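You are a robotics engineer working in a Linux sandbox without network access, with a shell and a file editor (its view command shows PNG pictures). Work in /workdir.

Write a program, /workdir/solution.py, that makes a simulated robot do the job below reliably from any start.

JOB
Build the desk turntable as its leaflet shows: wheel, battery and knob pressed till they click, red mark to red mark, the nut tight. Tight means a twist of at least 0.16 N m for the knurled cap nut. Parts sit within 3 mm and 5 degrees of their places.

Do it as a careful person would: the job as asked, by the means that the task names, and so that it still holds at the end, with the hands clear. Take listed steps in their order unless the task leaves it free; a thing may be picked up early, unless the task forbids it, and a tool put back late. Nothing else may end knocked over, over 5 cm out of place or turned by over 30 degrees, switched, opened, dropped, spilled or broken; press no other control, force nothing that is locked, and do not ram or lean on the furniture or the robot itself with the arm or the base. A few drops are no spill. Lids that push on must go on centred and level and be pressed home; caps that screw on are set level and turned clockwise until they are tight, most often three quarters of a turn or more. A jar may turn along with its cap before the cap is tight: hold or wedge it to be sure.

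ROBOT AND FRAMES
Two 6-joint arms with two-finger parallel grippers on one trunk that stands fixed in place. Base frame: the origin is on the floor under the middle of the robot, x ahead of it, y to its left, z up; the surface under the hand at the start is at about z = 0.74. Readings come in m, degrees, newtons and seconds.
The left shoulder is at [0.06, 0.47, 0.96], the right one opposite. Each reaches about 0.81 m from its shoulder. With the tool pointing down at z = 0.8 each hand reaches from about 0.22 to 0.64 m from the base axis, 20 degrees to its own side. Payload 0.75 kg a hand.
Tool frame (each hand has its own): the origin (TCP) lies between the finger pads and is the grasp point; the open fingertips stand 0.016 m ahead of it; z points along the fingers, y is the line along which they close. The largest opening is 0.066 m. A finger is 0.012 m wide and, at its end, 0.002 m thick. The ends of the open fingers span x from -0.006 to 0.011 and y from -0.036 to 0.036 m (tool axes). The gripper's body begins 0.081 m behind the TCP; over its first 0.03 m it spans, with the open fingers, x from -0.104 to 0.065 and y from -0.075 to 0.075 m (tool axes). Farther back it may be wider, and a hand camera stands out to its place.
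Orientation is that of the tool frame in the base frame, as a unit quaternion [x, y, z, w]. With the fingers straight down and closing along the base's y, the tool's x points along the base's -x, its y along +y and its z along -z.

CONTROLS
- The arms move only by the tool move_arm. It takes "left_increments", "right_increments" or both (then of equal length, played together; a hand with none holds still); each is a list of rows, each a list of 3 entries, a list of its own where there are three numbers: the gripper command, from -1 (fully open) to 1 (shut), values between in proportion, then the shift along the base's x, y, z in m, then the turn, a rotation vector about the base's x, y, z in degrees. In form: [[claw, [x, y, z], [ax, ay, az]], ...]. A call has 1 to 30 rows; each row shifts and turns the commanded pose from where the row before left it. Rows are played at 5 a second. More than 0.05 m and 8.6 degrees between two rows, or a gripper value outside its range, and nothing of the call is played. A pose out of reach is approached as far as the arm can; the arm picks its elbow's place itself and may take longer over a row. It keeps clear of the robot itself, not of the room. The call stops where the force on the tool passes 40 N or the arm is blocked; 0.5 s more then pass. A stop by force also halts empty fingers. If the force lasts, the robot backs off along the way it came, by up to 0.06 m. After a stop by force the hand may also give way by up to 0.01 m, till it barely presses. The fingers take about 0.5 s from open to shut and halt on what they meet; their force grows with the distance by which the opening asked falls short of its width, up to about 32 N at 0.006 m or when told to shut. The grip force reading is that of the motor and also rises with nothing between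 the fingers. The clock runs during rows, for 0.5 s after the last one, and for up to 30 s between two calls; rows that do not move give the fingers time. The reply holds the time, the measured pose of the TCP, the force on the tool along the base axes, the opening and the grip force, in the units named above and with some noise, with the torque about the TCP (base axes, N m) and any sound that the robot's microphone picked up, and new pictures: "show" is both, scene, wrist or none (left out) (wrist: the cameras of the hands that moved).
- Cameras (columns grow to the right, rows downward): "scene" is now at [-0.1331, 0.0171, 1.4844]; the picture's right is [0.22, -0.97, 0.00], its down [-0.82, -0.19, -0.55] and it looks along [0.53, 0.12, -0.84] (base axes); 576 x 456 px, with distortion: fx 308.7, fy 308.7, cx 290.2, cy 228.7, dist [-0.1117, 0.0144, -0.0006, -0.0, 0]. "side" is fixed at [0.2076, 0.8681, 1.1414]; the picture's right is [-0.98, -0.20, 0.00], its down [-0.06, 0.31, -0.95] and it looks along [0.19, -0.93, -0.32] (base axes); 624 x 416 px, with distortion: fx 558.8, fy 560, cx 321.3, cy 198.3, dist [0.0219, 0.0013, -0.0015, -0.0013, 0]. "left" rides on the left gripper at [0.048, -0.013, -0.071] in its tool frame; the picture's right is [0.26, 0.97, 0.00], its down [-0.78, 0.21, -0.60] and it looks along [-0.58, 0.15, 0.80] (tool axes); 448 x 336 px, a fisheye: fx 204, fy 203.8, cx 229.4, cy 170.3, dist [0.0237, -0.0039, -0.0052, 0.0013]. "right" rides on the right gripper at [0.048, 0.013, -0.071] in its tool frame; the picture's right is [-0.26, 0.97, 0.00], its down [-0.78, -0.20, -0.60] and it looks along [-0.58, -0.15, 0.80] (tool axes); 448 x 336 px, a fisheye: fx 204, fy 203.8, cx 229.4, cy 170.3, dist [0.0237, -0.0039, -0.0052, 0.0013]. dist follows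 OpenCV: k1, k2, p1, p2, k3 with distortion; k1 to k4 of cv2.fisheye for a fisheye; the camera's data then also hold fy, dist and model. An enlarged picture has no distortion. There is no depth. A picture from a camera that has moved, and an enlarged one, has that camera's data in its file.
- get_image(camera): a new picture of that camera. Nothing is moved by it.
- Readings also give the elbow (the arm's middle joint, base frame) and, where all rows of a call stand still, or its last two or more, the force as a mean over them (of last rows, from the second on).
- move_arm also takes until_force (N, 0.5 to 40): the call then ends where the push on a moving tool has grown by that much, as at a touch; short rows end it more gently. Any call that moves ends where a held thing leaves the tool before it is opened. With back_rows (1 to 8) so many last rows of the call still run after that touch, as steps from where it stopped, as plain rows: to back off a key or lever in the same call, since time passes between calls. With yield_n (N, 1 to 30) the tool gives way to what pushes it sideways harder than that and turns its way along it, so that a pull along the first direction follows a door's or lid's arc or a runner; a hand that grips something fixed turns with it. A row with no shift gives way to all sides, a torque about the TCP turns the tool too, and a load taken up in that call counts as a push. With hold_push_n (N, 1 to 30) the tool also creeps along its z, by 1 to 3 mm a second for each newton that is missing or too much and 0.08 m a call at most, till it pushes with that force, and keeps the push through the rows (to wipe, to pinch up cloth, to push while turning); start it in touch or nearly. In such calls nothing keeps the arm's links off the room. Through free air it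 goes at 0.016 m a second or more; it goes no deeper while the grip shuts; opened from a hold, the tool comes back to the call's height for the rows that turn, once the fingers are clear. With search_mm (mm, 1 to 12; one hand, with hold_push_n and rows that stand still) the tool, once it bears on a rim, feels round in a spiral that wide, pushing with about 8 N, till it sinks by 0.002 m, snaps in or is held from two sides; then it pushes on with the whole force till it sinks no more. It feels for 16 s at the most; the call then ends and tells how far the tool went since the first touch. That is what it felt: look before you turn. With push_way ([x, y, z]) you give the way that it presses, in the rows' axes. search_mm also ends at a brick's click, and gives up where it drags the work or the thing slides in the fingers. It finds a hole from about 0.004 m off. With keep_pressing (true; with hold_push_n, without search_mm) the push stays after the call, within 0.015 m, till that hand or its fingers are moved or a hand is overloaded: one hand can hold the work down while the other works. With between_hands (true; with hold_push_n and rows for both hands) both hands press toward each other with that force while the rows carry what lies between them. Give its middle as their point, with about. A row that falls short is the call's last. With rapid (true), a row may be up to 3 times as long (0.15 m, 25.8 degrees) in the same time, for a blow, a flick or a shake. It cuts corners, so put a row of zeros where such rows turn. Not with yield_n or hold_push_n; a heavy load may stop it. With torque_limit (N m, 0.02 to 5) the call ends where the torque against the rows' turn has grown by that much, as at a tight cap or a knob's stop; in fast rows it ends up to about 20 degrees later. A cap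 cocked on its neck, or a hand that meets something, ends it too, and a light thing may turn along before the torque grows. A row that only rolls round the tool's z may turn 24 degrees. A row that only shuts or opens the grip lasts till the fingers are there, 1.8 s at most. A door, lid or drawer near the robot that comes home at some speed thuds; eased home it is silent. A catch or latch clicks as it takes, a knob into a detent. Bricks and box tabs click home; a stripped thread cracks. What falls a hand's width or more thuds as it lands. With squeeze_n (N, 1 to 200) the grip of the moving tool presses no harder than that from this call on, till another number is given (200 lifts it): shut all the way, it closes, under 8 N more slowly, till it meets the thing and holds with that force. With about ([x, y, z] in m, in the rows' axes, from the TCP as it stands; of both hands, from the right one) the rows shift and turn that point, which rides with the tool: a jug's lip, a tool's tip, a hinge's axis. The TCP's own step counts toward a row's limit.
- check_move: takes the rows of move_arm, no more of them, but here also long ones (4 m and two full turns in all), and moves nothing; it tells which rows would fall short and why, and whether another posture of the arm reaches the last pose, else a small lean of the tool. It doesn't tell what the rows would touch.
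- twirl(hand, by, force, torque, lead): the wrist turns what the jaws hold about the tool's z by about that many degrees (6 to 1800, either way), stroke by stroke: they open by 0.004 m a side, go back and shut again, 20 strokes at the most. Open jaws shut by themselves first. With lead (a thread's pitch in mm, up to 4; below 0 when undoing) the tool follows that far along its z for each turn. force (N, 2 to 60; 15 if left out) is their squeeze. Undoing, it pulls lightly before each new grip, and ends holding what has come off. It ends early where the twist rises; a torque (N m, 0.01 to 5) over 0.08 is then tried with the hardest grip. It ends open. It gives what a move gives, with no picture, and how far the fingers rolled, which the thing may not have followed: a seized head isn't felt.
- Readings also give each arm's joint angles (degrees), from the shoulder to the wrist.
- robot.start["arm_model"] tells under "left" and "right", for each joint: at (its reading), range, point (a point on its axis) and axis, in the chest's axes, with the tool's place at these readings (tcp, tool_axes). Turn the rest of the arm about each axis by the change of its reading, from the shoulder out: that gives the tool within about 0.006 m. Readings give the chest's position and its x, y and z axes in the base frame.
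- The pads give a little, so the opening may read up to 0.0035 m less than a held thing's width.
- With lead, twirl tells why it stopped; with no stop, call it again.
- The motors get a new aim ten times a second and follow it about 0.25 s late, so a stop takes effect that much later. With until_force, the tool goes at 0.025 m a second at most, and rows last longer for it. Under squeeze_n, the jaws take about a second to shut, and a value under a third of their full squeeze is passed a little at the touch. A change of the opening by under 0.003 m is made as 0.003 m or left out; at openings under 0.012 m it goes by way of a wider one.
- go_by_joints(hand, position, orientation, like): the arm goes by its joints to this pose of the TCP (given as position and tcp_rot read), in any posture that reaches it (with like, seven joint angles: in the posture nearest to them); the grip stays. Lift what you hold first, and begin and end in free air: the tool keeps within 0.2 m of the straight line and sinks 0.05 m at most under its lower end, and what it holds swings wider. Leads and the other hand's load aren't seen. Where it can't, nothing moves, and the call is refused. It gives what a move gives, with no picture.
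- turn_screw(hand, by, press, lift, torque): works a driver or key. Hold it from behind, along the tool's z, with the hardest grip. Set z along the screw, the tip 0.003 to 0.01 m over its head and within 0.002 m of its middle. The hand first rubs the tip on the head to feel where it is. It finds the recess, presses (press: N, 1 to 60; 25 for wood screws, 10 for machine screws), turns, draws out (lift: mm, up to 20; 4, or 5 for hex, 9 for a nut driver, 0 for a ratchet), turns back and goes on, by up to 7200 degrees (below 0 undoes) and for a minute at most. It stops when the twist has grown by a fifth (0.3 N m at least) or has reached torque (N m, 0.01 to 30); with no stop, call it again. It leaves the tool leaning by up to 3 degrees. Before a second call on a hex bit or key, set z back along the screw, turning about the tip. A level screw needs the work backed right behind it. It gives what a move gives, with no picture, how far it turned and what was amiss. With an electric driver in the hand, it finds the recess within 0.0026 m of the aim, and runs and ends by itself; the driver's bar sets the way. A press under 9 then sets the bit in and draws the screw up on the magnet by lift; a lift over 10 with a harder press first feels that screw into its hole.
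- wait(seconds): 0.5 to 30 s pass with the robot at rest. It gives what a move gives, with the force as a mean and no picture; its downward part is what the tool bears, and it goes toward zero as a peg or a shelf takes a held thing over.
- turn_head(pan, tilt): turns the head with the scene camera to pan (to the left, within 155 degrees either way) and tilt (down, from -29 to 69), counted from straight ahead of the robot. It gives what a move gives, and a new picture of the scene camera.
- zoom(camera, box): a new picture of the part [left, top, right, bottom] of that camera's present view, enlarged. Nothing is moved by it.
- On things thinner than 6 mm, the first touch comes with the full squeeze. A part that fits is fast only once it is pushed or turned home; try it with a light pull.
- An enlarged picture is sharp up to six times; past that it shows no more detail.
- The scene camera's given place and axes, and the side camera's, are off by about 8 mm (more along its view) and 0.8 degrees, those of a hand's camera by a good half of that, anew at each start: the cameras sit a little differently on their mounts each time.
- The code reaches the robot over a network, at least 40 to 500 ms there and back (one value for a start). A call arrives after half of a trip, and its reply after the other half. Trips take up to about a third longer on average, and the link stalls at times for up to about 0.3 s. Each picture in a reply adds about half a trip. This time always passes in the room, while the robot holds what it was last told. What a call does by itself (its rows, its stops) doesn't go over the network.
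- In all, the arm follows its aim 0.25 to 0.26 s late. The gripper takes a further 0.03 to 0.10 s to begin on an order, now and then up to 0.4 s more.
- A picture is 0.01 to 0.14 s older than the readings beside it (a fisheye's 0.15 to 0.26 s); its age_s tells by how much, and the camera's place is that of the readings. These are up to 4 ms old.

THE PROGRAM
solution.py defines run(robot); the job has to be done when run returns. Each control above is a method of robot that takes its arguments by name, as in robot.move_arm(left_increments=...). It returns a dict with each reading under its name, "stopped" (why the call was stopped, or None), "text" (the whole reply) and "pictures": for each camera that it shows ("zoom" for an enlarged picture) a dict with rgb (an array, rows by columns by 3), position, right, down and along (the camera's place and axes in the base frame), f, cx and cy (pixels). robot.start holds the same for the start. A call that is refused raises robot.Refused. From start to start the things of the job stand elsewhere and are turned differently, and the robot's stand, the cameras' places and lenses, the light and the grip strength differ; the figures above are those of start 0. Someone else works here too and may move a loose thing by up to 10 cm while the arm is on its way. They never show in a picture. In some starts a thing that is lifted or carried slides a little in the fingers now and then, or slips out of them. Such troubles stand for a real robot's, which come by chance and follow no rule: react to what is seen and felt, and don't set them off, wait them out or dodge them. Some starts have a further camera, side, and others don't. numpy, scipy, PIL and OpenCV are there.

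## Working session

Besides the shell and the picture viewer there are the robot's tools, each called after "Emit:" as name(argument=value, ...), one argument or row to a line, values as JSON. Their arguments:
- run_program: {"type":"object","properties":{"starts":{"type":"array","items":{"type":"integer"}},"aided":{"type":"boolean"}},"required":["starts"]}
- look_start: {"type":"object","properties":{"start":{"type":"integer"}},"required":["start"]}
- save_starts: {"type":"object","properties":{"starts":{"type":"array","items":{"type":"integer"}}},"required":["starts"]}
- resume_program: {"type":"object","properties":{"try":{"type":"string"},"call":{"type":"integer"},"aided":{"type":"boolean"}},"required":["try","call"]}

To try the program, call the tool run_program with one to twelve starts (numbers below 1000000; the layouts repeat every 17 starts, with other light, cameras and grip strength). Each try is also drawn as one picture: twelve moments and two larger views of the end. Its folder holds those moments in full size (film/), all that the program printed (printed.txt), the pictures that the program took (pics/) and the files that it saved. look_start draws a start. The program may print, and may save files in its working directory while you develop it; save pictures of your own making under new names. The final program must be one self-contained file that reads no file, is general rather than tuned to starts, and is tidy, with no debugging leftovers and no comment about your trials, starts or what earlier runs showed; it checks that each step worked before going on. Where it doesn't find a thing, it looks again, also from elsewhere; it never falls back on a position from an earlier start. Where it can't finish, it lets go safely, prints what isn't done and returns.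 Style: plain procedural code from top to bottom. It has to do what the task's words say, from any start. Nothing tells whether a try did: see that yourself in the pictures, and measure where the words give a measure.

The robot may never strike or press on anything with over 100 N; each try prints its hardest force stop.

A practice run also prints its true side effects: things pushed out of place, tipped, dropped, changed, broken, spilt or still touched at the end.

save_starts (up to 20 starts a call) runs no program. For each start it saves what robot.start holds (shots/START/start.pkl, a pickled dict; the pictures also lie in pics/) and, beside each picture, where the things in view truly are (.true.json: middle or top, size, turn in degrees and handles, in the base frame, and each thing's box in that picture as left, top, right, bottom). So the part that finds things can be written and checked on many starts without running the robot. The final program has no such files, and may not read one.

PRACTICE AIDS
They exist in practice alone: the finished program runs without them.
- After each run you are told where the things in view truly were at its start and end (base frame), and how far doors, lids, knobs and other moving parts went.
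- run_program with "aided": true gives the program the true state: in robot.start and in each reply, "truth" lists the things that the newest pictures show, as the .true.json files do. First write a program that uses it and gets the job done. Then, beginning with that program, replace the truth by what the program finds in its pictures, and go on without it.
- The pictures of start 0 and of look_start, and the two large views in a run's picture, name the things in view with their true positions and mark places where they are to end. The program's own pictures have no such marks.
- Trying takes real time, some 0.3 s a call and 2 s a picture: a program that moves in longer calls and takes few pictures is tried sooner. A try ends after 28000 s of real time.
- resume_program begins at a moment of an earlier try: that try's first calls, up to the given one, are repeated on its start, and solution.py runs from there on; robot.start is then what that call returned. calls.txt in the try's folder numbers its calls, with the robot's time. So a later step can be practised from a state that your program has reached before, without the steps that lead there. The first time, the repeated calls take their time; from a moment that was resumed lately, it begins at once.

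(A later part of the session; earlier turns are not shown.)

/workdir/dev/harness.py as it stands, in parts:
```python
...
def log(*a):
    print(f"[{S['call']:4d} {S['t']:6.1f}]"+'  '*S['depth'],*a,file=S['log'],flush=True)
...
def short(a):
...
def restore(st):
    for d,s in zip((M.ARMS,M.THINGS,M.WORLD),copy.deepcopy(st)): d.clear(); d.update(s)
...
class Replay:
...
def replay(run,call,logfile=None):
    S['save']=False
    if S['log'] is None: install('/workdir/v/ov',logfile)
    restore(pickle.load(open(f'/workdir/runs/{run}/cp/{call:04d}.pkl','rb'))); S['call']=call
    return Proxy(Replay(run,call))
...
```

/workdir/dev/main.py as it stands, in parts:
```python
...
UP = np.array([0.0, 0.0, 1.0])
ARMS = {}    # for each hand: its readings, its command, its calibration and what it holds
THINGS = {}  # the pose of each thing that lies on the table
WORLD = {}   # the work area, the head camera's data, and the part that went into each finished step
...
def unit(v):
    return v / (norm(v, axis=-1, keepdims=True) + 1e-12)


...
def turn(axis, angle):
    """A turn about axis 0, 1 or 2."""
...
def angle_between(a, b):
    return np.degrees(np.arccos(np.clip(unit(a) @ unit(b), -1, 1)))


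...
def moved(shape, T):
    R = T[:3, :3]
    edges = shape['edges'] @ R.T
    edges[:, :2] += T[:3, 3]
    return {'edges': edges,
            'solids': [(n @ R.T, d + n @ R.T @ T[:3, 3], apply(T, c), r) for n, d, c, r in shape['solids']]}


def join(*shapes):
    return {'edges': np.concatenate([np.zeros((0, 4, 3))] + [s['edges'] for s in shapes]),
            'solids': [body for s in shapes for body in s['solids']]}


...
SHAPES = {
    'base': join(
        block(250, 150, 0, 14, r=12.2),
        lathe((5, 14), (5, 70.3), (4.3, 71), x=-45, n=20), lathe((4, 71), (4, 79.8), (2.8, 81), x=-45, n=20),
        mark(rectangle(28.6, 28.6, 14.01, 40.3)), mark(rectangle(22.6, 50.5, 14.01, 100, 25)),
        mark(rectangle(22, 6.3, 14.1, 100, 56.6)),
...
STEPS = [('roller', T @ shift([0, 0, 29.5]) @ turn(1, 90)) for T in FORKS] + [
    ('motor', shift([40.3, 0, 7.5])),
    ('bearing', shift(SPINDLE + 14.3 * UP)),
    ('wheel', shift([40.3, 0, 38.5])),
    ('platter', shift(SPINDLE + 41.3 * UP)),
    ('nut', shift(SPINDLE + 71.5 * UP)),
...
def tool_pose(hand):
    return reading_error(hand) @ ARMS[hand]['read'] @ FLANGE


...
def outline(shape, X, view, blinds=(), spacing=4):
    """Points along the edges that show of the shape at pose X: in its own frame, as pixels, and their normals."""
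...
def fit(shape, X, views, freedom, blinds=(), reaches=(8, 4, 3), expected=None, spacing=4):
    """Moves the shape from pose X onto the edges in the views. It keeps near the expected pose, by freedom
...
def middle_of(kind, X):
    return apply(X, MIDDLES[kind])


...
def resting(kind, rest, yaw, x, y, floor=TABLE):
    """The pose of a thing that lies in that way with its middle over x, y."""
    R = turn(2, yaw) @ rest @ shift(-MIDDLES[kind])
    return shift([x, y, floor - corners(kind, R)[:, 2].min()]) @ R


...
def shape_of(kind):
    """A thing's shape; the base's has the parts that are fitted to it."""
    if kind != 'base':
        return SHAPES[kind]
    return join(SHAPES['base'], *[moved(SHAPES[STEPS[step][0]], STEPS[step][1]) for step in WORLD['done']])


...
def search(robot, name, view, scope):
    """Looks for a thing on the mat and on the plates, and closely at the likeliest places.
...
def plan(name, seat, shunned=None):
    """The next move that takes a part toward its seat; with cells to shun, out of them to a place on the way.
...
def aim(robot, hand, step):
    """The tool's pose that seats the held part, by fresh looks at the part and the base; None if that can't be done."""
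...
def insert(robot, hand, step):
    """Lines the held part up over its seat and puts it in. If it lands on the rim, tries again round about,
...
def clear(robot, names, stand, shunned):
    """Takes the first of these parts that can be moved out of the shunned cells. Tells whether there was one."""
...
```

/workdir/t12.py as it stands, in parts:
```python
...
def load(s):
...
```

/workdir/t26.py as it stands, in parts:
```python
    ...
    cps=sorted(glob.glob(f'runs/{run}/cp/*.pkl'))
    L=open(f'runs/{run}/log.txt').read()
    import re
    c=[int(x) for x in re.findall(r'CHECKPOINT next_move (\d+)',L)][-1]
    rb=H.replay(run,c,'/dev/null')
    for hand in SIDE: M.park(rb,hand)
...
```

```bash
cd /workdir; cat > t27.py <<'E'
import sys; sys.path.insert(0,'dev')
import harness as H, pickle, numpy as np, glob, time
from main import *
import main as M
def tilt(T): return int(angle_between(T[:3,2],-UP))
for run in sys.argv[1:]:
    for f in sorted(glob.glob(f'runs/{run}/cp/*.pkl')):
        st=pickle.load(open(f,'rb'))
        if len(st[2].get('done',{}))==10 and 'battery' in st[1]: break
    H.restore(st); X0=THINGS['battery']; m=middle_of('battery',X0); seat=THINGS['base']@STEPS[10][1]
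    print(run,m[:2].round(),H.short(THINGS['base']))
    t=time.time()
    for ang in (90,-90):
      o=[]
      for yaw in range(0,360,60):
        THINGS['battery']=resting('battery',turn(1,ang),yaw+10,m[0],m[1]); out=''
        for i in range(6):
            p=plan('battery',seat)
            if p is None: out+=' NONE'; break
            out+=f" {p['hand'][0]}{p['width']}"
            if i==0: c=p['cost']
            if p['place'] is None: break
            THINGS['battery']=p['place']
        else: out+=' LOOP'
        o.append(out+f'({c:.0f})')
      print('   ',' |'.join(o))
    print('   ',round(time.time()-t))
E
python3 t27.py 024_start57 024_start54 024_start67 & python3 t27.py 024_start61 024_start63 024_start51 > /tmp/o2; wait; cat /tmp/o2; W=200 ./lg 024_start61 0 9999 '<<' | head
```

```text
024_start57 [ 365. -317.] <360.7,41.0,740.2 t0.2 y-62>
     r50 r50(7) | r50 r50(7) | r50 r50(7) | r30 r50 r50(10) | r50 r50(8) | r50 r50(7)
     r30 r50 r50(10) | r50 r50(8) | r50 r50(7) | r50 r50(7) | r50 r50(7) | r50 r50(7)
    20
024_start54 [ 308. -151.] <318.7,60.8,739.0 t0.4 y-92>
     r50 r50(6) | l50 l50(7) | r30 r50 r50(9) | r50 r50 r50(9) | r50 r50 r50(9) | r50 r50(7)
     r50 r50 r50(9) | r50 r50 r50(9) | r50 r50(6) | r50 r50(6) | l50 l50(7) | r30 r50 r50(9)
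    26
024_start67 [ 650. -298.] <367.6,-133.3,740.2 t0.3 y-61>
     r50 r50 r50(10) | r30 r50 r50(10) | r50 r50(8) | r50 r50 r50(10) | r50 r50(6) | r30 r50 r50(10)
     r50 r50 r50(10) | r50 r50(6) | r30 r50 r50(10) | r50 r50 r50(10) | r30 r50 r50(10) | r50 r50(8)
    31
024_start61 [ 393. -254.] <338.0,-84.3,741.3 t0.5 y-75>
     r50 r50(6) | r50 r50(9) | r30 r50 r50(9) | r50 r50(8) | r50 r50(7) | r50 r50(6)
     r50 r50(8) | r50 r50(7) | r50 r50(6) | r50 r50(6) | r50 r50(9) | r30 r50 r50(9)
    20
024_start63 [ 290. -204.] <350.2,-9.6,740.1 t0.3 y-53>
     r50 r50(6) | r50 r50 r50(9) | r50 r50 r50(9) | r50 r50 r50(9) | r30 r50 r50(9) | r50 r50(7)
     r50 r50 r50(10) | r30 r50 r50(9) | r50 r50(7) | r50 r50(6) | r50 r50 r50(9) | r50 r50 r50(10)
    29
024_start51 [ 300. -173.] <363.3,68.2,739.3 t0.3 y-52>
     r50 l50(9) | l50 l50(10) | l50 l50(9) | r30 r50 l50(11) | r30 r50 l50(11) | r50 l50(9)
     r30 r50 l50(11) | r30 r50 l50(12) | r50 l50(9) | r50 l50(9) | l50 l50(10) | l50 l50(9)
    25
425 << move_arm stopped in row 22 (right hand): the torque grew by the amount asked; 
525 << move_arm stopped in row 3 (right hand): the force on the tool passed its limit at 40 N (the readings are from after the stop); 
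```

```bash
cd /workdir; W=220 ./lg 024_start61 505 535 ; python3 st.py 024; python3 t24.py 024 | tail -30
```

```text
505 find_held [[0.83]] [ 7.5 -0.3 20.9] z[-21.5 1. -53.1] w20.7
506 find_base <100.0,-48.0,14.0 t0.0 y0> -> . [[0.8]] <328.2,-90.4,741.7 t0.8 y-79>
507 glide err[-1.9 -1.2 -0.4 -0.2 0.2 -0.3] F[ 3.7 4.3 -3.1]
508 glide err[ 0.6 1.5 1.2 0.2 -0.1 0.2] F[-1.9 -2.4 1.7]
509 glide err[-1.5 -2.5 -1.2 -0.3 0.1 -0.2] F[ 0.2 -1.2 0. ]
510 glide err[-1.1 0.3 0.1 0.3 0.1 0.3] F[-1.9 -2.8 2.5]
511 glide err[ 1.2 0.3 0.8 -0. -0.2 -0. ] F[-3.2 -3.3 1. ]
512 glide err[ 1. 0.7 0.7 0.3 -0.2 -0.3] F[1.8 0.6 1.3]
512 settle err[ 1. 0.7 0.7 0.3 -0.2 -0.3] F[1.8 0.6 1.3]
513 glide err[ 2.5 0.6 5.2 0.4 -0.5 -0. ] F[-4. -7.8 15.5]
514 glide err[-0.5 0.7 -2.4 -0.4 0.4 0.1] F[-0.2 0. -4. ]
515 find_held [[0.85]] [ 8.5 -0.3 20.3] z[-26.9 1. -50.6] w20.7
516 find_base <100.0,-48.0,14.0 t0.0 y0> -> . [[0.67]] <328.0,-90.0,743.1 t2.1 y-79>
517 glide err[-1.5 2.3 2.5 -3.9 2.2 0.3] F[ 1.2 -0.2 1.7]
518 glide err[-7.2 -4. -1.7 -3.7 3.4 0.1] F[-1.3 0.1 6.4]
519 glide err[-11.8 -11.1 -7.5 -4.6 4.3 -0.5] F[0.5 0.6 0.6]
520 glide err[-10.9 -10.3 -7.6 -4. 4.5 -0.5] F[ 1. 1.7 -0.2]
521 glide err[-12.8 -12. -8.7 -4.2 4.7 -0.3] F[ 4.1 4.2 -3.4]
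522 glide err[-11.7 -10.7 -7.4 -4.1 4.4 -0.4] F[ 2.1 2. -2.4]
522 settle err[-11.7 -10.7 -7.4 -4.1 4.4 -0.4] F[ 2.1 2. -2.4]
523 glide err[-10.2 -9.9 -5.1 -3.6 4.2 -0.6] F[-1.8 -1. 7.6]
524 glide err[-9.2 -8.9 -1.7 -3.4 3.3 -0.2] F[-11. -11.6 22.9]
524 insert -> <299.4,-200.4,775.0 t29.9 y-124> 
525 << move_arm stopped in row 3 (right hand): the force on the tool passed its limit at 40 N (the readings are from after the stop); 
526 press 12 err[-10.2 -9.8 -1.5 -3.2 3.2 -0.1] F[2.3 2.4 1. ]
528 press 18 err[ 2.3 -4.5 -1.6 -1. -1.9 -1.4] F[-1.3 0.9 1.9]
530 press 25 err[ 3.3 -4.3 -1.7 -1.4 -1.6 -0.2] F[-1.2 1.2 0.7]
532 press 32 err[ 5. -4.4 -1.5 -1.5 -2.2 -0.5] F[-4.5 -1. 2.7]
533 set_jaws 35.00 4 w35.4
534 glide err[-1.7 -3.3 -6.5 -0.8 0.8 -0.2] F[-0.2 0.8 -2. ]
534 click_home 9 1
535 find_base <100.0,-48.0,14.0 t0.0 y0> -> . [[0.58]] <334.8,-89.2,740.5 t0.4 y-73>
535 check_seat 9 -> (None False) [[0.28]] 
inspect
  battery 61 [-0.16 -0.08  0.62  0.65  0.66  0.66  0.66  0.66] 0.75
  wheel 16 [0.75 0.77 0.8  0.82 0.83 0.83 0.83 0.83] 0.835
  knob 15 [0.74 0.78 0.78 0.79 0.8  0.8  0.82 0.82] 0.82
  bearing 14 [-0.25  0.74  0.75  0.76  0.76  0.78  0.8   0.8 ] 0.8
  motor 15 [0.7  0.75 0.75 0.75 0.75 0.76 0.76 0.78] 0.78
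  nut 17 [0.75 0.76 0.78 0.8  0.81 0.81 0.82 0.84] 0.85
  base 10 [0.67 0.7  0.71 0.71 0.71 0.72 0.74 0.76] 0.715
  roller 45 [-0.4  -0.01  0.58  0.64  0.65  0.67  0.68  0.68] 0.75
  platter 25 [0.75 0.76 0.76 0.76 0.76 0.76 0.76 0.77] 0.78
  guard 19 [0.8  0.83 0.84 0.86 0.86 0.88 0.88 0.89] 0.9
held
  battery 37 [0.59 0.6  0.6  0.61 0.62 0.63] 0.74
  wheel 20 [0.62 0.63 0.65 0.67 0.68 0.72] 0.775
  knob 31 [0.47 0.79 0.8  0.8  0.8  0.81] 0.84
  bearing 13 [0.82 0.82 0.82 0.82 0.83 0.84] 0.84
  motor 21 [0.57 0.62 0.64 0.69 0.69 0.7 ] 0.73
  nut 80 [0.68 0.69 0.7  0.7  0.7  0.71] 0.77
  roller 44 [0.24 0.29 0.67 0.68 0.68 0.72] 0.82
  platter 11 [0.74 0.74 0.75 0.78 0.79 0.79] 0.79
  guard 20 [0.71 0.72 0.72 0.73 0.73 0.78] 0.855
base [0.39 0.41 0.45 0.52 0.56 0.58 0.61 0.62 0.62 0.62] 0.735
seat
  roller 60 q 0.58 xy [0.98 1.   1.22] z [-1.1  -0.31  0.1   0.8   1.5 ] ang [2.23 3.08 3.42]
  motor 12 q 0.74 xy [0.85 0.9  1.08] z [-1.3  -0.88 -0.1   0.29  1.2 ] ang [4.93 6.07 6.47]
  bearing 20 q 0.81 xy [0.71 0.78 0.92] z [-0.5  -0.2   0.25  1.53  2.2 ] ang [1.08 1.49 2.44]
  platter 9 q 0.83 xy [0.58 0.67 0.71] z [-2.7  -1.18 -0.6  -0.36 -0.2 ] ang [0.4  0.41 1.02]
  guard 18 q 0.72 xy [0.51 0.81 1.3 ] z [-0.9  -0.83 -0.1   0.06  2.7 ] ang [1.44 1.45 1.7 ]
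pecks
  roller {-1: 1, 1: 29, 2: 1}
  motor {1: 5, 2: 4, 3: 1}
  bearing {1: 10}
  wheel {1: 8, 2: 1, 4: 1}
  platter {1: 8, 3: 1}
  nut {1: 9}
  guard {-1: 1, 1: 9}
  knob {1: 6, 2: 1, 6: 3}
  battery {1: 8}
  start57 l (0.4,-0.8|-2.2) (0.6,-0.3|-6.4)* 
  start60 r (-0.4,0.5|-6.3)* 
  start61 r (-0.3,0.7|-1.1) (1.5,0.2|-0.9) (-1.7,2.5|-0.2) (-2.2,0.9|1.1) (-0.1,2.2|-1.3) (8.1,-11.5|-11.6)* (0.9,0.5|-0.8) (-0.6,2.0|1.0) (1.3,0.6|-2.0) (-1.4,1.8|0.8) (0.2,1.3|-0.4) (1.9,1.0|-3.7)* 
  start63 r (-1.4,0.9|-5.7)* 
  start64 r (1.2,0.4|-0.6) (0.3,-0.1|0.6) (-1.0,2.2|1.1) (-1.0,1.9|0.7) (0.7,1.4|-0.7) (1.9,1.4|-4.4)* 
  start67 r (0.7,-0.5|-7.1)* 
wheel

  start51 r (-0.6,1.6|-1.4) (0.2,0.5|-2.2) (0.0,1.8|-1.6) (0.5,-0.4|-7.1)* 
  start52 l (2.4,-0.5|-1.0) (0.1,1.1|-4.6)* 
  start54 l (0.6,0.2|-5.6)* 
  start55 l (-0.4,-0.4|-7.0)* 
  start57 l (-0.9,-0.4|-8.2)* 
  start60 l (-0.6,0.2|-6.3)* 
  start61 l (1.0,1.0|-4.8)* 
  start63 r (0.2,-0.4|-5.4)* 
  start64 r (0.1,-0.3|-3.7)* 
  start67 r (0.3,-0.5|-7.5)* 
motor

  start51 l (0.3,0.1|-5.9)* 
  start52 l (3.5,0.1|2.0) (0.3,0.1|-5.7)* 
  start54 l (0.9,0.8|-0.5) (0.4,0.1|-6.2)* 
  start55 r (-0.6,2.1|-5.2)* 
  start57 r (-0.1,0.1|-5.9)* 
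  start60 l (0.0,0.5|-6.2)* 
  start61 l (-0.6,0.1|0.0) (2.8,2.2|0.7) (0.5,0.7|-3.3)* 
  start63 r (-0.2,0.0|-6.3)* 
  start64 r (-0.6,1.2|0.5) (0.5,0.0|-5.4)* 
  start67 r (-0.4,2.8|0.8) (-0.6,0.2|-5.0)* 
```

```bash
cd /workdir; W=220 ./lg 024_start61 455 505 | grep -v "^[0-9]* glide" ;  W=220 ./lg 024_start61 535 620 | grep -v "^[0-9]* glide"; ls runs/024_start61/ov | grep -E "^0(4[6-9]|5[0-9])" | tr '\n' ' '
```

```text
455 settle err[ 0.2 0.6 0.2 0.2 -0.3 -0.1] F[-2.2 -0.5 0.6]
457 insert -> <340.6,-140.1,817.1 t0.3 y-169> 
459 press 4 err[-0.4 -0.6 -0.5 -0. 0.1 -0. ] F[1.6 0.8 0.2]
460 set_jaws 25.00 4 w24.8
462 find_base <50.0,0.0,14.0 t0.0 y0> -> . [[0.72]] <328.5,-91.0,740.5 t0.1 y-79>
462 check_seat 8 -> (<337.8,-140.3,753.7 t0.3 y-79> True) [[0.88]] [-0.1 -0.1 -0.8 -0.1 -0.3 -0.1]
462 mount 
462 advance 
466 survey missing []
466 plan knob -> {hand=right width=22 pick=<277.7,-254.2,763.0 t0.0 y-133> put=<301.3,-196.1,777.6 t0.1 y-124> place=None cost=0.06} 
466 advance knob 9
466 pick knob <299.8,-198.1,754.6 t0.1 y-79> None
466 plan knob None -> {hand=right width=22 pick=<277.7,-254.2,763.0 t0.0 y-133> put=<301.3,-196.1,777.6 t0.1 y-124> place=None cost=0.06} 
467 travel err[-2.2 1.8 0.3 0. 0.1 0.1] F[1.1 1.8 3. ]
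468 inspect knob -> 0.72 [[0.76, 0.87]] <277.0,-254.6,740.8 t0.2 y105>
471 settle err[ 1. -0.6 -0.4 0.1 -0. -0. ] F[-2.2 -0.2 -2.3]
472 settle err[-0.3 -0.4 0.7 -0. -0. -0.3] F[-0.3 -0.9 4. ]
473 set_jaws 0 5 w20.7
473 pick -> {hand=right width=22 pick=<278.6,-252.8,763.1 t0.2 y-133> put=<301.3,-196.1,777.6 t0.1 y-124> place=None cost=0.06 pose=<277.0,-254.6,740.1 t0.2 y105>} 
475 travel err[ 1.1 -1.4 1.2 0.2 -0.4 -0.1] F[0.4 1.9 2.9]
475 mount 9
475 insert 9
476 find_held [[0.88]] [ 2.8 -0. 22.9] z[ 0.2 -0.1 -57.3] w20.7
477 find_base <100.0,-48.0,14.0 t0.0 y0> -> . [[0.77]] <327.8,-90.6,741.1 t0.5 y-79>
479 settle err[-0.1 0.3 0.6 0. -0.1 -0.1] F[-0.4 -1.9 1.7]
482 find_held [[0.82]] [ 4.1 -0.2 22.6] z[ -5.5 0.7 -57. ] w20.7
483 find_base <100.0,-48.0,14.0 t0.0 y0> -> . [[0.83]] <328.0,-90.2,741.1 t0.8 y-79>
486 settle err[ 0.3 0.2 0.8 -0. -0.1 0.5] F[ 3.2 4.2 -3.4]
489 find_held [[0.84]] [ 4.2 -0.2 22.6] z[ -6.2 0.7 -57. ] w20.7
490 find_base <100.0,-48.0,14.0 t0.0 y0> -> . [[0.79]] <328.3,-90.7,741.3 t0.4 y-79>
492 settle err[-0.2 -0.4 -0.1 -0.1 -0. -0.2] F[-3.5 -3.6 1.2]
495 find_held [[0.47]] [ 5.4 -0.5 21. ] z[ -6.4 3.4 -56.8] w20.7
496 find_base <100.0,-48.0,14.0 t0.0 y0> -> . [[0.83]] <328.4,-90.4,741.7 t0.9 y-79>
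502 settle err[-0.2 1.3 0.2 -0. -0. 0.2] F[1.5 2.4 0.5]
505 find_held [[0.83]] [ 7.5 -0.3 20.9] z[-21.5 1. -53.1] w20.7
535 find_base <100.0,-48.0,14.0 t0.0 y0> -> . [[0.58]] <334.8,-89.2,740.5 t0.4 y-73>
535 check_seat 9 -> (None False) [[0.28]] 
536 find_base <100.0,-48.0,14.0 t0.0 y0> -> . [[0.64]] <336.0,-87.8,740.9 t1.0 y-73>
536 check_seat 9 -> (None False) [[0.21]] 
536 click_home -> False 
536 audit 
539 travel err[-1.6 0.1 -1.6 0.6 -0.1 -0. ] F[ 0.4 -0.8 3.2]
540 find_base <100.0,-48.0,14.0 t0.0 y0> -> . [[0.75]] <339.7,-85.9,738.7 t0.3 y-75>
540 check_seat 9 -> (None False) [[0.32]] 
543 travel err[-1.5 -2.5 -0.7 0.1 0. 0.1] F[-0.2 -0.3 1.4]
544 find_base <100.0,-48.0,14.0 t0.0 y0> -> . [[0.76]] <337.8,-86.6,740.3 t0.1 y-75>
544 check_seat 9 -> (None False) [[0.28]] 
544 audit 
544 mount 
544 advance 
549 survey missing []
549 plan knob -> {hand=right width=22 pick=<307.2,-199.5,777.0 t0.3 y-137> put=<318.5,-193.4,777.5 t0.1 y-120> place=None cost=0.00} 
549 advance knob 9
549 pick knob <317.2,-195.6,754.5 t0.1 y-75> None
549 plan knob None -> {hand=right width=22 pick=<307.2,-199.5,777.0 t0.3 y-137> put=<318.5,-193.4,777.5 t0.1 y-120> place=None cost=0.00} 
550 travel err[-1.1 -0.1 -1.9 -0. -0.1 -0.3] F[0.2 0.6 3.7]
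551 inspect knob -> 2.25 [[0.9, 0.89]] <305.2,-200.1,756.9 t0.2 y-3>
554 settle err[-0. -0.5 -0.4 -0.2 0.1 0.2] F[ 0.4 1.2 -1.3]
555 settle err[ 0.1 -0.3 1.4 0. -0. 0. ] F[0.4 0.4 3.1]
556 set_jaws 0 5 w21.0
556 pick -> {hand=right width=22 pick=<307.0,-198.5,777.6 t0.2 y-137> put=<318.5,-193.4,777.5 t0.1 y-120> place=None cost=0.00 pose=<305.2,-200.1,754.6 t0.2 y-3>} 
558 travel err[ 1.3 0.8 -0.4 0. -0.1 -0.1] F[1.3 0.2 2.4]
558 mount 9
558 insert 9
559 find_held [[0.84]] [ 3.1 -0.1 23.5] z[ 0.1 0. -57.3] w21.0
560 find_base <100.0,-48.0,14.0 t0.0 y0> -> . [[0.8]] <337.5,-84.3,740.8 t0.5 y-75>
564 settle err[ 0.3 0.2 0.5 0.1 0.1 -0.1] F[-0.7 0.8 0.7]
567 find_held [[0.84]] [ 3.7 -0.1 23.2] z[ -2.3 0.2 -57.3] w21.0
568 find_base <100.0,-48.0,14.0 t0.0 y0> -> . [[0.73]] <337.5,-83.8,740.8 t0.3 y-75>
570 settle err[ 0.2 -0.3 0.1 0.4 0.3 0. ] F[-2.8 -2.9 -0.4]
573 find_held [[0.87]] [ 4. -0.1 23.2] z[ -3.8 0.1 -57.2] w21.0
574 find_base <100.0,-48.0,14.0 t0.0 y0> -> . [[0.8]] <338.2,-84.0,740.2 t0.8 y-75>
576 settle err[-0.2 0.3 -0.7 -0. 0.2 -0. ] F[ 3.3 4.7 -2.7]
579 find_held [[0.88]] [ 4. -0.1 23.2] z[ -3.9 0.2 -57.2] w21.0
580 find_base <100.0,-48.0,14.0 t0.0 y0> -> . [[0.82]] <337.7,-83.9,740.7 t0.4 y-75>
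582 settle err[ 0.1 -0.2 -0.3 -0.2 -0.1 0.1] F[-4.8 -4.3 2. ]
585 find_held [[0.87]] [ 4.8 -0.1 22.9] z[ -7.9 0.3 -56.8] w21.0
586 find_base <100.0,-48.0,14.0 t0.0 y0> -> . [[0.81]] <337.9,-84.0,741.1 t0.6 y-75>
589 settle err[ 0.3 0.2 0.5 -0.1 0.1 -0.1] F[-1.7 -1.9 -2.1]
592 find_held [[0.83]] [ 5.5 -0.2 22.7] z[-11.5 0.4 -56.1] w21.0
593 find_base <100.0,-48.0,14.0 t0.0 y0> -> . [[0.8]] <338.0,-84.3,741.3 t0.5 y-75>
595 settle err[ 0.1 0.5 -0.2 0. 0.1 0.1] F[ 4.1 5.2 -3.5]
597 insert -> <318.1,-192.9,777.7 t12.0 y-120> 
599 press 12 err[ 0. -1.8 2.3 0.2 -0.2 -0. ] F[ 2.5 2. -3.6]
601 press 18 err[ 0.2 -1.9 2.5 0.3 -0.1 0.1] F[-0.5 3.3 -3.4]
602 heard snap
603 press 25 err[-0.4 -1.8 0.9 0.1 -0.3 -0. ] F[-0.9 -1.1 -6.3]
604 set_jaws 35.00 4 w35.0
605 click_home 9 1
605 click_home 
605 mount 
605 advance 
609 survey missing []
609 plan battery -> {hand=right width=50 pick=<403.0,-251.0,759.1 t29.6 y-163> put=<494.1,-247.2,765.7 t60.0 y-60> place=<490.0,-240.0,740.0 t0.0 y120> cost=6.60} 
609 advance battery 10
609 pick battery <388.1,-174.4,748.6 t0.5 y-75> None
609 plan battery None -> {hand=right width=50 pick=<403.0,-251.0,759.1 t29.6 y-163> put=<494.1,-247.2,765.7 t60.0 y-60> place=<490.0,-240.0,740.0 t0.0 y120> cost=6.60} 
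610 travel err[-0.3 1.5 -1. -0.1 -0.3 0.1] F[1.1 1.4 2.7]
611 inspect battery -> 0.90 [[0.81, 0.62]] <378.9,-255.8,752.2 t90.0 y104>
613 settle err[-0.9 -0. 0.2 0.1 -0. -0.1] F[0.8 1. 0.2]
614 settle err[ 0.3 0.2 0.3 -0. -0.1 -0.3] F[-6. -2.8 2.4]
615 set_jaws 0 5 w49.1
615 pick -> {hand=right width=50 pick=<403.6,-248.8,759.6 t30.0 y-163> put=<494.1,-247.2,765.7 t60.0 y-60> place=<490.0,-240.0,740.0 t0.0 y120> cost=6.60 pose=<378.9,-255.8,751.3 t90.0 y104>} 
618 travel err[-2.2 -2.1 -0.2 -0.5 -0.1 0.1] F[-7.3 -0.7 2.2]
618 set_down <490.0,-240.0,740.0 t0.0 y120>
619 find_held [[0.62]] [19.6 0.3 19. ] z[-49.5 0.7 -28.9] w49.1
0462_check_seat.jpg 0462_find_base.jpg 0465_survey.jpg 0468_inspect.jpg 0476_find_held.jpg 0477_find_base.jpg 0482_find_held.jpg 0483_find_base.jpg 0489_find_held.jpg 0490_find_base.jpg 0495_find_held.jpg 0496_find_base.jpg 0505_find_held.jpg 0506_find_base.jpg 0515_find_held.jpg 0516_find_base.jpg 0535_check_seat.jpg 0535_find_base.jpg 0536_check_seat.jpg 0536_find_base.jpg 0540_check_seat.jpg 0540_find_base.jpg 0544_check_seat.jpg 0544_find_base.jpg 0547_survey.jpg 0551_inspect.jpg 0559_find_held.jpg 0560_find_base.jpg 0567_find_held.jpg 0568_find_base.jpg 0573_find_held.jpg 0574_find_base.jpg 0579_find_held.jpg 0580_find_base.jpg 0585_find_held.jpg 0586_find_base.jpg 0592_find_held.jpg 0593_find_base.jpg 
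```

```bash
cd /workdir; P=runs/024_start61/ov; ./mo 3 1.4 $P/0476_find_held.jpg $P/0477_find_base.jpg $P/0483_find_base.jpg $P/0560_find_base.jpg $P/0592_find_held.jpg $P/0593_find_base.jpg; ls runs/024_start61 | head -20; grep -i -E "knob|base" runs/024_start61/*.txt | grep -v "^runs/024_start61/log\|calls" | head
```

```text
calls.txt
cp
film
film.png
log.txt
ov
pics
printed.txt
replies.pkl
solution.py
```

View /workdir/v/a.png

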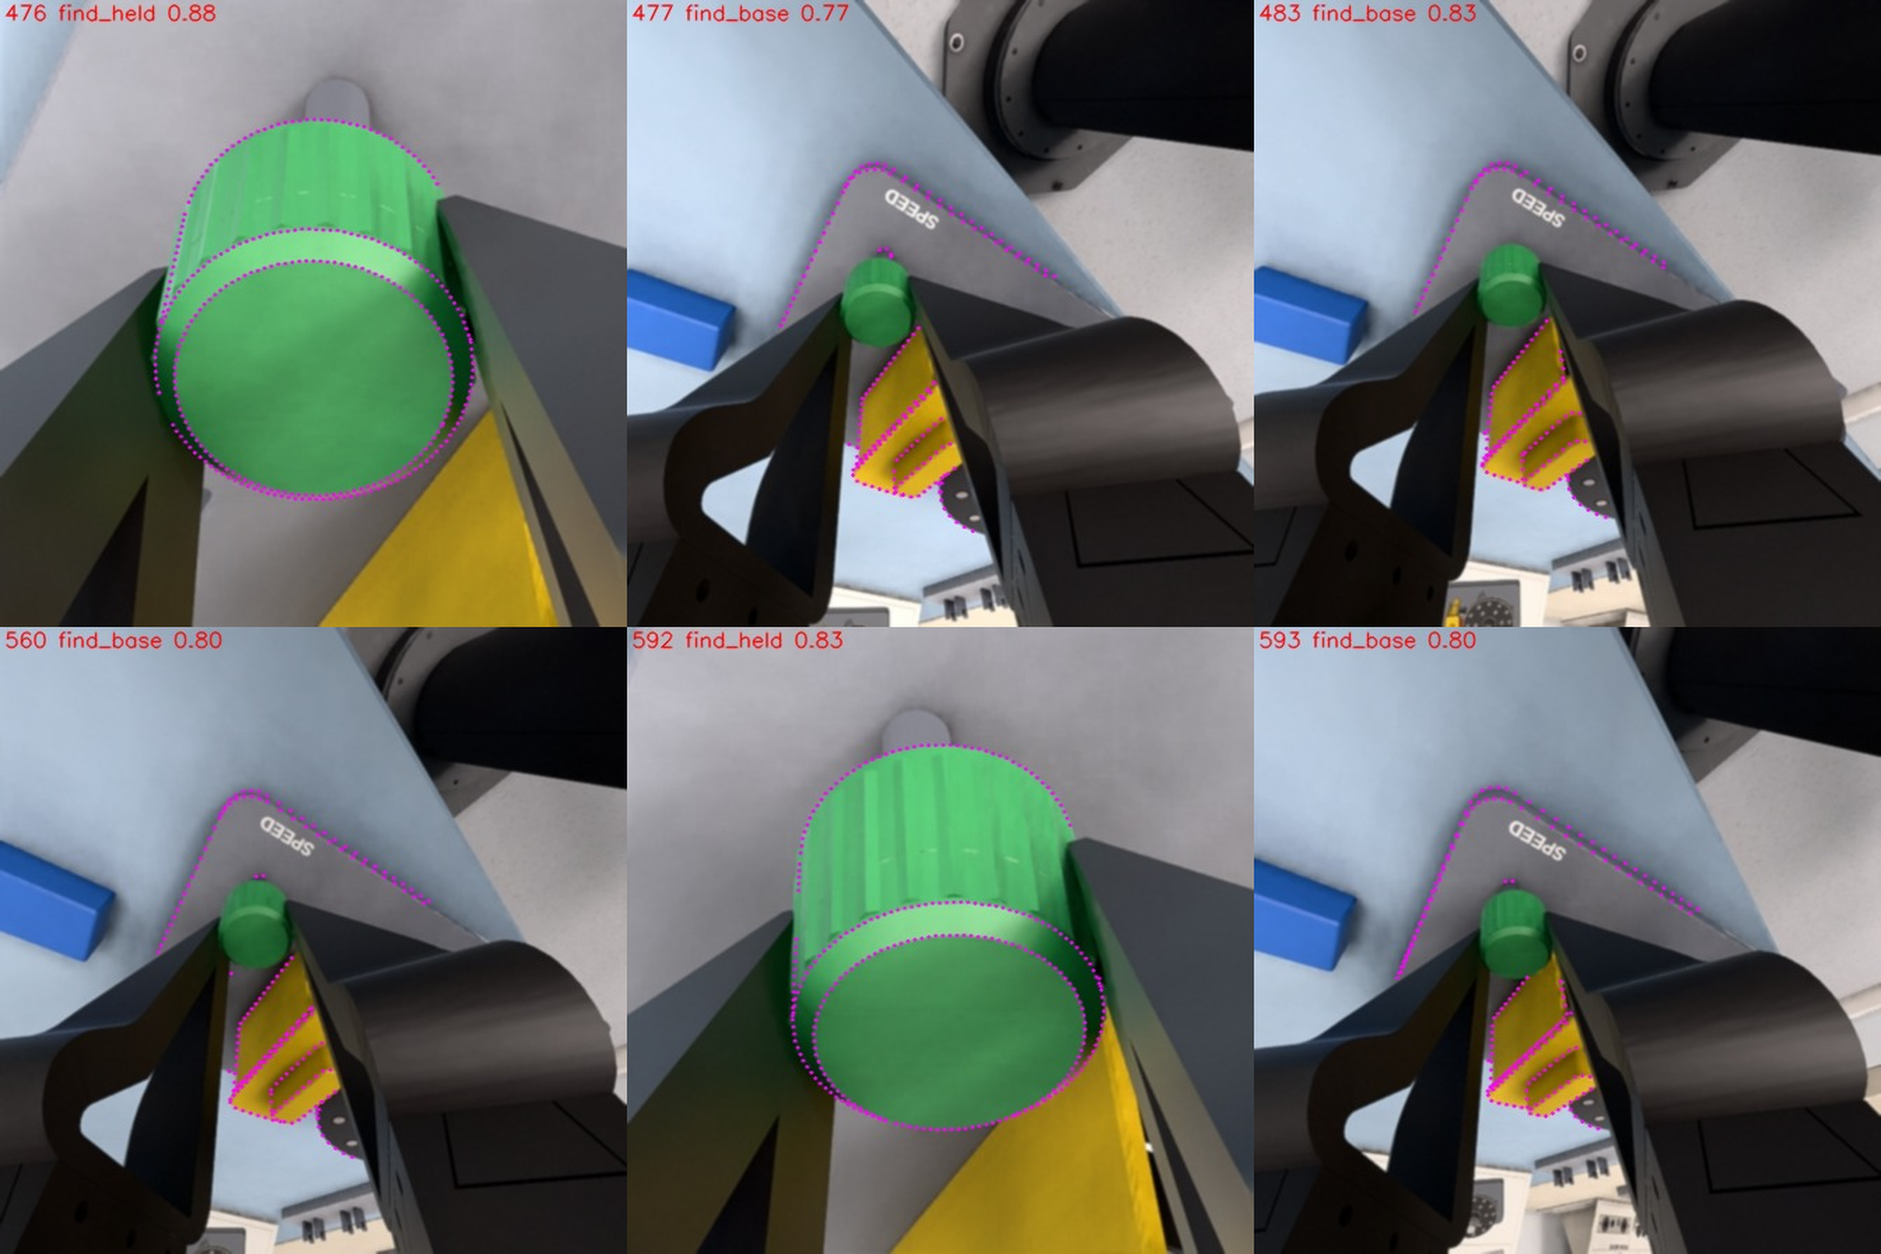

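```bash
cd /workdir; cat > t28.py <<'E'
# collect aim data: for each aim() the two views, poses; and the tool pose after each lower_in
import sys; sys.path.insert(0,'dev')
import harness as H, pickle, numpy as np, glob, re, copy
import main as M
from main import *
out=[]
class Done(Exception): pass
def grab(run):
    L=open(f'runs/{run}/log.txt').read()
    R=H.Replay(run,0)
    for c,hand,step in re.findall(r'CHECKPOINT mount (\d+)\n.*mount (left|right) (\d+)',L):
        c=int(c); step=int(step); kind=STEPS[step][0]
        if kind not in ('knob','motor','wheel','guard','platter'): continue
        rb=H.replay(run,c,'/dev/null'); recs=[]
        z0,a0,l0=M.zoom,M.aim,M.lower_in
        views=[]
        def z(*a):
            v=z0(*a); views.append(v); return v
        def aim2(*a):
            prior=THINGS['base'].copy(); views.clear(); r=a0(*a)
            recs.append(dict(views=[{k:(x.astype('u1') if k=='image' else x) for k,x in v.items() if isinstance(k,str)} for v in views],prior=prior,base=THINGS['base'].copy(),held=ARMS[hand]['held'].copy(),tool=tool_pose(hand),done=dict(WORLD['done'])))
            return r
        def low(*a):
            r=l0(*a); recs[-1].update(ok=r,end=tool_pose(hand)); return r
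        M.zoom,M.aim,M.lower_in=z,aim2,low
        try: M.insert(rb,hand,step)
        except Exception as e: print(run,c,repr(e))
        M.zoom,M.aim,M.lower_in=z0,a0,l0
        out.append(dict(run=run,c=c,hand=hand,step=step,recs=[r for r in recs if 'ok' in r]))
for r in sys.argv[2:]: grab(r)
pickle.dump(out,open(sys.argv[1],'wb'))
E
cd /workdir; (python3 t28.py /tmp/aimA.pkl 024_start51 024_start52 024_start54 024_start55 024_start57 &  python3 t28.py /tmp/aimB.pkl 024_start60 024_start61 024_start63 024_start64 024_start67; wait); ls -la /tmp/aim*.pkl
cat > t29.py <<'E'
import sys; sys.path.insert(0,'dev')
import pickle, numpy as np
import main as M
from main import *
np.set_printoptions(precision=1,suppress=True,linewidth=200)
D=pickle.load(open('/tmp/aimA.pkl','rb'))+pickle.load(open('/tmp/aimB.pkl','rb'))
for want in sys.argv[1:]:
  print(want)
  for d in D:
    kind,seat=STEPS[d['step']]
    if kind!=want: continue
    o=[]
    for r in d['recs']:
        WORLD['done']=r['done']; close,wide=[{**v,'image':v['image'].astype('f4')} for v in r['views'][:2]]
        blinds=moved(SHAPES[kind],r['tool']@r['held'])['solids']
        X,q=fit(shape_of('base'),r['base'],[wide,close],(4,4,4,1,1,2),blinds,(8,4,3,3),r['prior'])
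        n=len(outline(shape_of('base'),X,close,blinds)[0])
        p=(r['end']@r['held'])[:3,3]; R=r['end'][:3,:3]
        e=[(p-(B@seat)[:3,3]) for B in (r['base'],X)]
        x=unit(R[:,0]*[1,1,0]); y=np.cross(UP,x)
        o.append(' '.join(f'({a@x:.1f},{a@y:.1f},{a[2]:.1f})' for a in e)+f' n{n}'+'*'*int(r['ok']))
    print('  ',d['run'][4:],d['hand'][0],' | '.join(o))
E
python3 t29.py knob motor wheel
```

```text
-rw-r--r-- 1 agent agent 35122565 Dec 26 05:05 /tmp/aimA.pkl
-rw-r--r-- 1 agent agent 56921996 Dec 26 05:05 /tmp/aimB.pkl
knob
   start51 l (-1.1,-0.0,1.9) (-1.2,-0.1,2.0) n146*
   start52 r (-1.6,1.0,2.5) (-1.1,0.6,3.0) n86*
   start54 r (-1.3,0.4,2.4) (-1.4,0.1,2.3) n167*
   start57 l (-0.6,0.6,9.8) (-0.8,0.5,10.1) n116 | (-0.4,0.1,1.1) (-0.5,0.1,1.5) n97*
   start60 r (-0.8,0.2,1.4) (-1.2,-0.3,0.9) n93*
   start61 r (-0.8,0.4,10.9) (-0.8,0.5,11.2) n92 | (1.0,1.2,11.1) (1.0,1.3,11.3) n62 | (-3.4,0.1,11.7) (-3.3,0.3,11.9) n103 | (-1.7,-1.5,13.1) (-1.7,-1.5,13.3) n89 | (-0.5,1.5,10.8) (-0.8,1.3,10.4) n94 | (15.9,-3.0,-1.9) (14.5,-3.0,-3.4) n109*
   start61 r (0.2,1.0,11.1) (0.2,1.0,11.3) n80 | (-2.2,0.8,12.9) (-2.2,0.9,12.9) n62 | (1.1,0.9,10.0) (1.0,1.0,10.0) n92 | (-2.3,-0.6,12.8) (-2.5,-0.2,12.8) n96 | (-0.2,0.5,11.6) (-0.6,1.1,11.3) n92 | (0.7,1.2,2.2) (0.9,1.6,2.6) n70*
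   start63 r (-1.8,0.3,2.3) (-1.8,0.3,2.1) n221*
   start64 r (0.5,1.2,11.4) (0.8,1.2,12.1) n163 | (-0.0,-0.4,12.6) (0.1,-0.5,12.8) n168 | (-2.8,0.8,13.1) (-2.7,0.8,13.2) n181 | (-1.6,0.2,12.6) (-1.4,0.1,12.8) n162 | (0.6,1.0,11.3) (0.4,0.8,10.8) n164 | (0.5,1.5,2.9) (0.3,1.3,2.6) n153*
   start67 r (0.6,0.2,1.9) (0.9,-0.4,2.6) n91*
motor
   start51 l (0.4,0.7,1.9) (0.3,0.5,1.6) n108*
   start52 l (-4.0,-0.3,8.5) (-4.1,-0.4,8.7) n209 | (0.5,0.3,-0.1) (0.4,0.1,0.2) n213*
   start54 l (-0.9,1.1,5.9) (-1.6,1.3,5.9) n117 | (0.3,0.1,0.1) (0.1,0.3,0.2) n112*
   start55 r (-1.7,-0.5,0.8) (-1.8,-0.5,0.8) n155*
   start57 r (-0.0,-0.1,0.6) (-0.0,0.1,0.6) n144*
   start60 l (-0.1,-0.1,0.3) (-0.3,-0.0,0.4) n161*
   start61 l (-0.6,0.1,6.6) (-0.5,-0.1,6.5) n175 | (3.5,2.3,7.3) (3.5,2.1,7.4) n119 | (-0.7,-0.0,1.8) (-0.6,-0.2,1.8) n121*
   start63 r (-0.5,-0.2,0.2) (-0.6,-0.2,0.3) n151*
   start64 r (-1.4,-0.7,7.0) (-1.4,-0.7,7.0) n142 | (0.2,0.8,0.5) (0.1,0.8,0.5) n142*
   start67 r (-3.2,-0.6,7.3) (-3.3,-0.6,7.3) n177 | (0.9,-0.3,1.3) (0.7,-0.4,1.5) n126*
wheel
   start51 r (-1.9,-0.3,7.6) (-2.1,-0.5,7.7) n92 | (0.3,0.5,6.8) (0.3,0.3,6.4) n213 | (-1.3,0.5,7.4) (-1.5,0.3,7.2) n104 | (1.1,0.1,0.6) (1.1,-0.2,0.6) n96*
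   start52 l (0.7,-2.4,8.0) (0.5,-2.3,8.1) n346 | (1.3,-0.1,3.1) (1.5,-0.1,2.9) n407*
   start54 l (-0.4,0.8,1.1) (-0.6,0.9,1.2) n371*
   start55 l (-0.4,0.3,2.0) (-0.4,0.1,1.9) n271*
   start57 l (-0.9,0.6,1.1) (-0.8,0.3,1.3) n256*
   start60 l (-0.5,-0.3,1.5) (-0.7,-0.4,1.8) n436*
   start61 l (-0.2,-0.5,2.5) (-0.3,-0.3,3.2) n299*
   start63 r (-0.6,-0.3,1.5) (-0.6,-0.7,1.3) n365*
   start64 r (0.1,0.2,1.9) (0.4,0.3,2.0) n518*
   start67 r (-0.9,0.3,1.7) (-0.8,0.5,1.8) n132*
```

```bash
cd /workdir; for r in $(cd runs; ls -d 017_* 018_* 019_* 023_* 024_* 2>/dev/null); do grep -H -E "heard|<<" runs/$r/log.txt | grep -v -E "heard snap|torque grew|out of reach" | sed -E 's/runs\///; s/log.txt:\[ *//; s/ +/ /g' | cut -c1-150; done | head -70
```

```text
017_start10/312 592.8] << move_arm None heard: snap
017_start11/488 792.8] << move_arm None heard: snap
017_start14/320 626.6] << move_arm None heard: snap
017_start16/403 661.5] << move_arm None heard: snap
017_start2/280 544.7] << move_arm None heard: snap
017_start3/204 373.2] << move_arm stopped in row 22 (left hand): the held thing left the tool; the commanded pose is now the measured one heard: thud 
017_start3/226 415.8] << move_arm stopped in row 6 (left hand): the arm was blocked; the commanded pose is now the measured one stops so far: 1 | stop
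017_start3/227 417.7] << move_arm stopped in row 6 (left hand): the arm was blocked; the commanded pose is now the measured one stops so far: 2 | stop
017_start3/228 419.4] << go_by_joints stopped (left hand): the force on the tool passed its limit at 40 N (the readings are from after the stop); the 
017_start3/235 433.7] << move_arm None stops so far: 4, the hardest at 40 N
017_start3/236 434.9] << move_arm None stops so far: 4, the hardest at 40 N
017_start3/237 436.7] << move_arm None stops so far: 4, the hardest at 40 N
017_start3/238 438.9] << move_arm None stops so far: 4, the hardest at 40 N
017_start3/239 440.5] << move_arm None stops so far: 4, the hardest at 40 N
017_start3/240 442.5] << go_by_joints None stops so far: 4, the hardest at 40 N
017_start3/245 452.9] << move_arm None stops so far: 4, the hardest at 40 N
017_start3/247 455.2] << move_arm None stops so far: 4, the hardest at 40 N
017_start3/248 457.2] << move_arm None stops so far: 4, the hardest at 40 N
017_start3/249 459.2] << move_arm None stops so far: 4, the hardest at 40 N
017_start3/250 460.9] << move_arm None stops so far: 4, the hardest at 40 N
017_start3/251 467.7] << move_arm None stops so far: 4, the hardest at 40 N
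017_start3/254 470.3] << move_arm None stops so far: 4, the hardest at 40 N
017_start3/255 471.9] << move_arm None stops so far: 4, the hardest at 40 N
017_start3/256 473.5] << move_arm None stops so far: 4, the hardest at 40 N
017_start3/257 475.6] << move_arm None stops so far: 4, the hardest at 40 N
017_start3/258 477.2] << move_arm None stops so far: 4, the hardest at 40 N
017_start3/259 479.0] << move_arm None stops so far: 4, the hardest at 40 N
017_start3/260 481.0] << move_arm None stops so far: 4, the hardest at 40 N
017_start3/261 482.6] << move_arm None stops so far: 4, the hardest at 40 N
017_start3/262 484.8] << move_arm None stops so far: 4, the hardest at 40 N
017_start3/264 487.2] << move_arm None stops so far: 4, the hardest at 40 N
017_start3/265 489.7] << go_by_joints None stops so far: 4, the hardest at 40 N
017_start3/268 496.7] << move_arm None stops so far: 4, the hardest at 40 N
017_start3/270 499.2] << move_arm None stops so far: 4, the hardest at 40 N
017_start3/271 501.2] << move_arm None stops so far: 4, the hardest at 40 N
017_start3/272 503.2] << move_arm None stops so far: 4, the hardest at 40 N
017_start3/273 504.8] << move_arm None stops so far: 4, the hardest at 40 N
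017_start3/274 508.7] << move_arm None stops so far: 4, the hardest at 40 N
017_start3/277 511.3] << move_arm None stops so far: 4, the hardest at 40 N
017_start3/278 512.9] << move_arm None stops so far: 4, the hardest at 40 N
017_start3/279 515.1] << move_arm None stops so far: 4, the hardest at 40 N
017_start3/280 516.7] << move_arm None stops so far: 4, the hardest at 40 N
017_start3/281 518.5] << move_arm None stops so far: 4, the hardest at 40 N
017_start3/282 520.5] << move_arm None stops so far: 4, the hardest at 40 N
017_start3/283 522.4] << move_arm None stops so far: 4, the hardest at 40 N
017_start3/284 524.6] << move_arm None stops so far: 4, the hardest at 40 N
017_start3/286 526.9] << move_arm None stops so far: 4, the hardest at 40 N
017_start3/287 529.0] << go_by_joints None stops so far: 4, the hardest at 40 N
017_start3/290 534.3] << move_arm None stops so far: 4, the hardest at 40 N
017_start3/292 536.7] << move_arm None stops so far: 4, the hardest at 40 N
017_start3/293 538.7] << move_arm None stops so far: 4, the hardest at 40 N
017_start3/294 540.7] << move_arm None stops so far: 4, the hardest at 40 N
017_start3/295 542.3] << move_arm None stops so far: 4, the hardest at 40 N
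017_start3/296 547.2] << move_arm None stops so far: 4, the hardest at 40 N
017_start3/299 549.8] << move_arm None stops so far: 4, the hardest at 40 N
017_start3/300 551.4] << move_arm None stops so far: 4, the hardest at 40 N
017_start3/301 553.6] << move_arm None stops so far: 4, the hardest at 40 N
017_start3/302 557.7] << move_arm None stops so far: 4, the hardest at 40 N
017_start3/303 559.5] << move_arm None stops so far: 4, the hardest at 40 N
017_start3/304 561.5] << move_arm None stops so far: 4, the hardest at 40 N
017_start3/305 563.3] << move_arm None stops so far: 4, the hardest at 40 N
017_start3/306 566.1] << move_arm None stops so far: 4, the hardest at 40 N
017_start3/308 568.1] << move_arm None stops so far: 4, the hardest at 40 N
017_start3/309 570.1] << go_by_joints None stops so far: 4, the hardest at 40 N
017_start3/312 577.3] << move_arm None stops so far: 4, the hardest at 40 N
017_start3/314 579.7] << move_arm None stops so far: 4, the hardest at 40 N
017_start3/315 581.7] << move_arm None stops so far: 4, the hardest at 40 N
017_start3/316 583.7] << move_arm None stops so far: 4, the hardest at 40 N
017_start3/317 585.4] << move_arm None stops so far: 4, the hardest at 40 N
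017_start3/318 591.0] << move_arm None stops so far: 4, the hardest at 40 N
```

```bash
cd /workdir; python3 - <<'E'
import glob,re
for f in sorted(glob.glob('runs/0*/log.txt')):
    run=f.split('/')[1]
    if int(run[:3])<17: continue
    L=open(f).read().split('\n'); cur=None
    for i,l in enumerate(L):
        m=re.search(r'\] +advance (\w+)',l)
        if m: cur=m.group(1)
        if 'left the tool' in l or re.search('heard:? .*thud',l) and 'left the tool' not in L[i+1]:
            print(run,l[1:5],cur,'LEFT' if 'left the tool' in l else 'thud', re.sub(r'.*(in row \d+).*',r'\1',l)[:30], re.sub(r' +',' ',L[i+1])[14:110])
E
```

```text
017_start3  204 motor LEFT in row 22  travel left <393.3,79.2,797.1 t0.2 y-166> -> False err[-0.3 -0.3 51.5 0. -0.1 -0.1] F[-0.9 1.6 
023_start39  252 bearing LEFT in row 5  travel left <385.7,-82.3,862.5 t22.3 y114> -> False err[-60.3 302.6 2.3 -0.2 0.6 -44.5] F[-1. -
```

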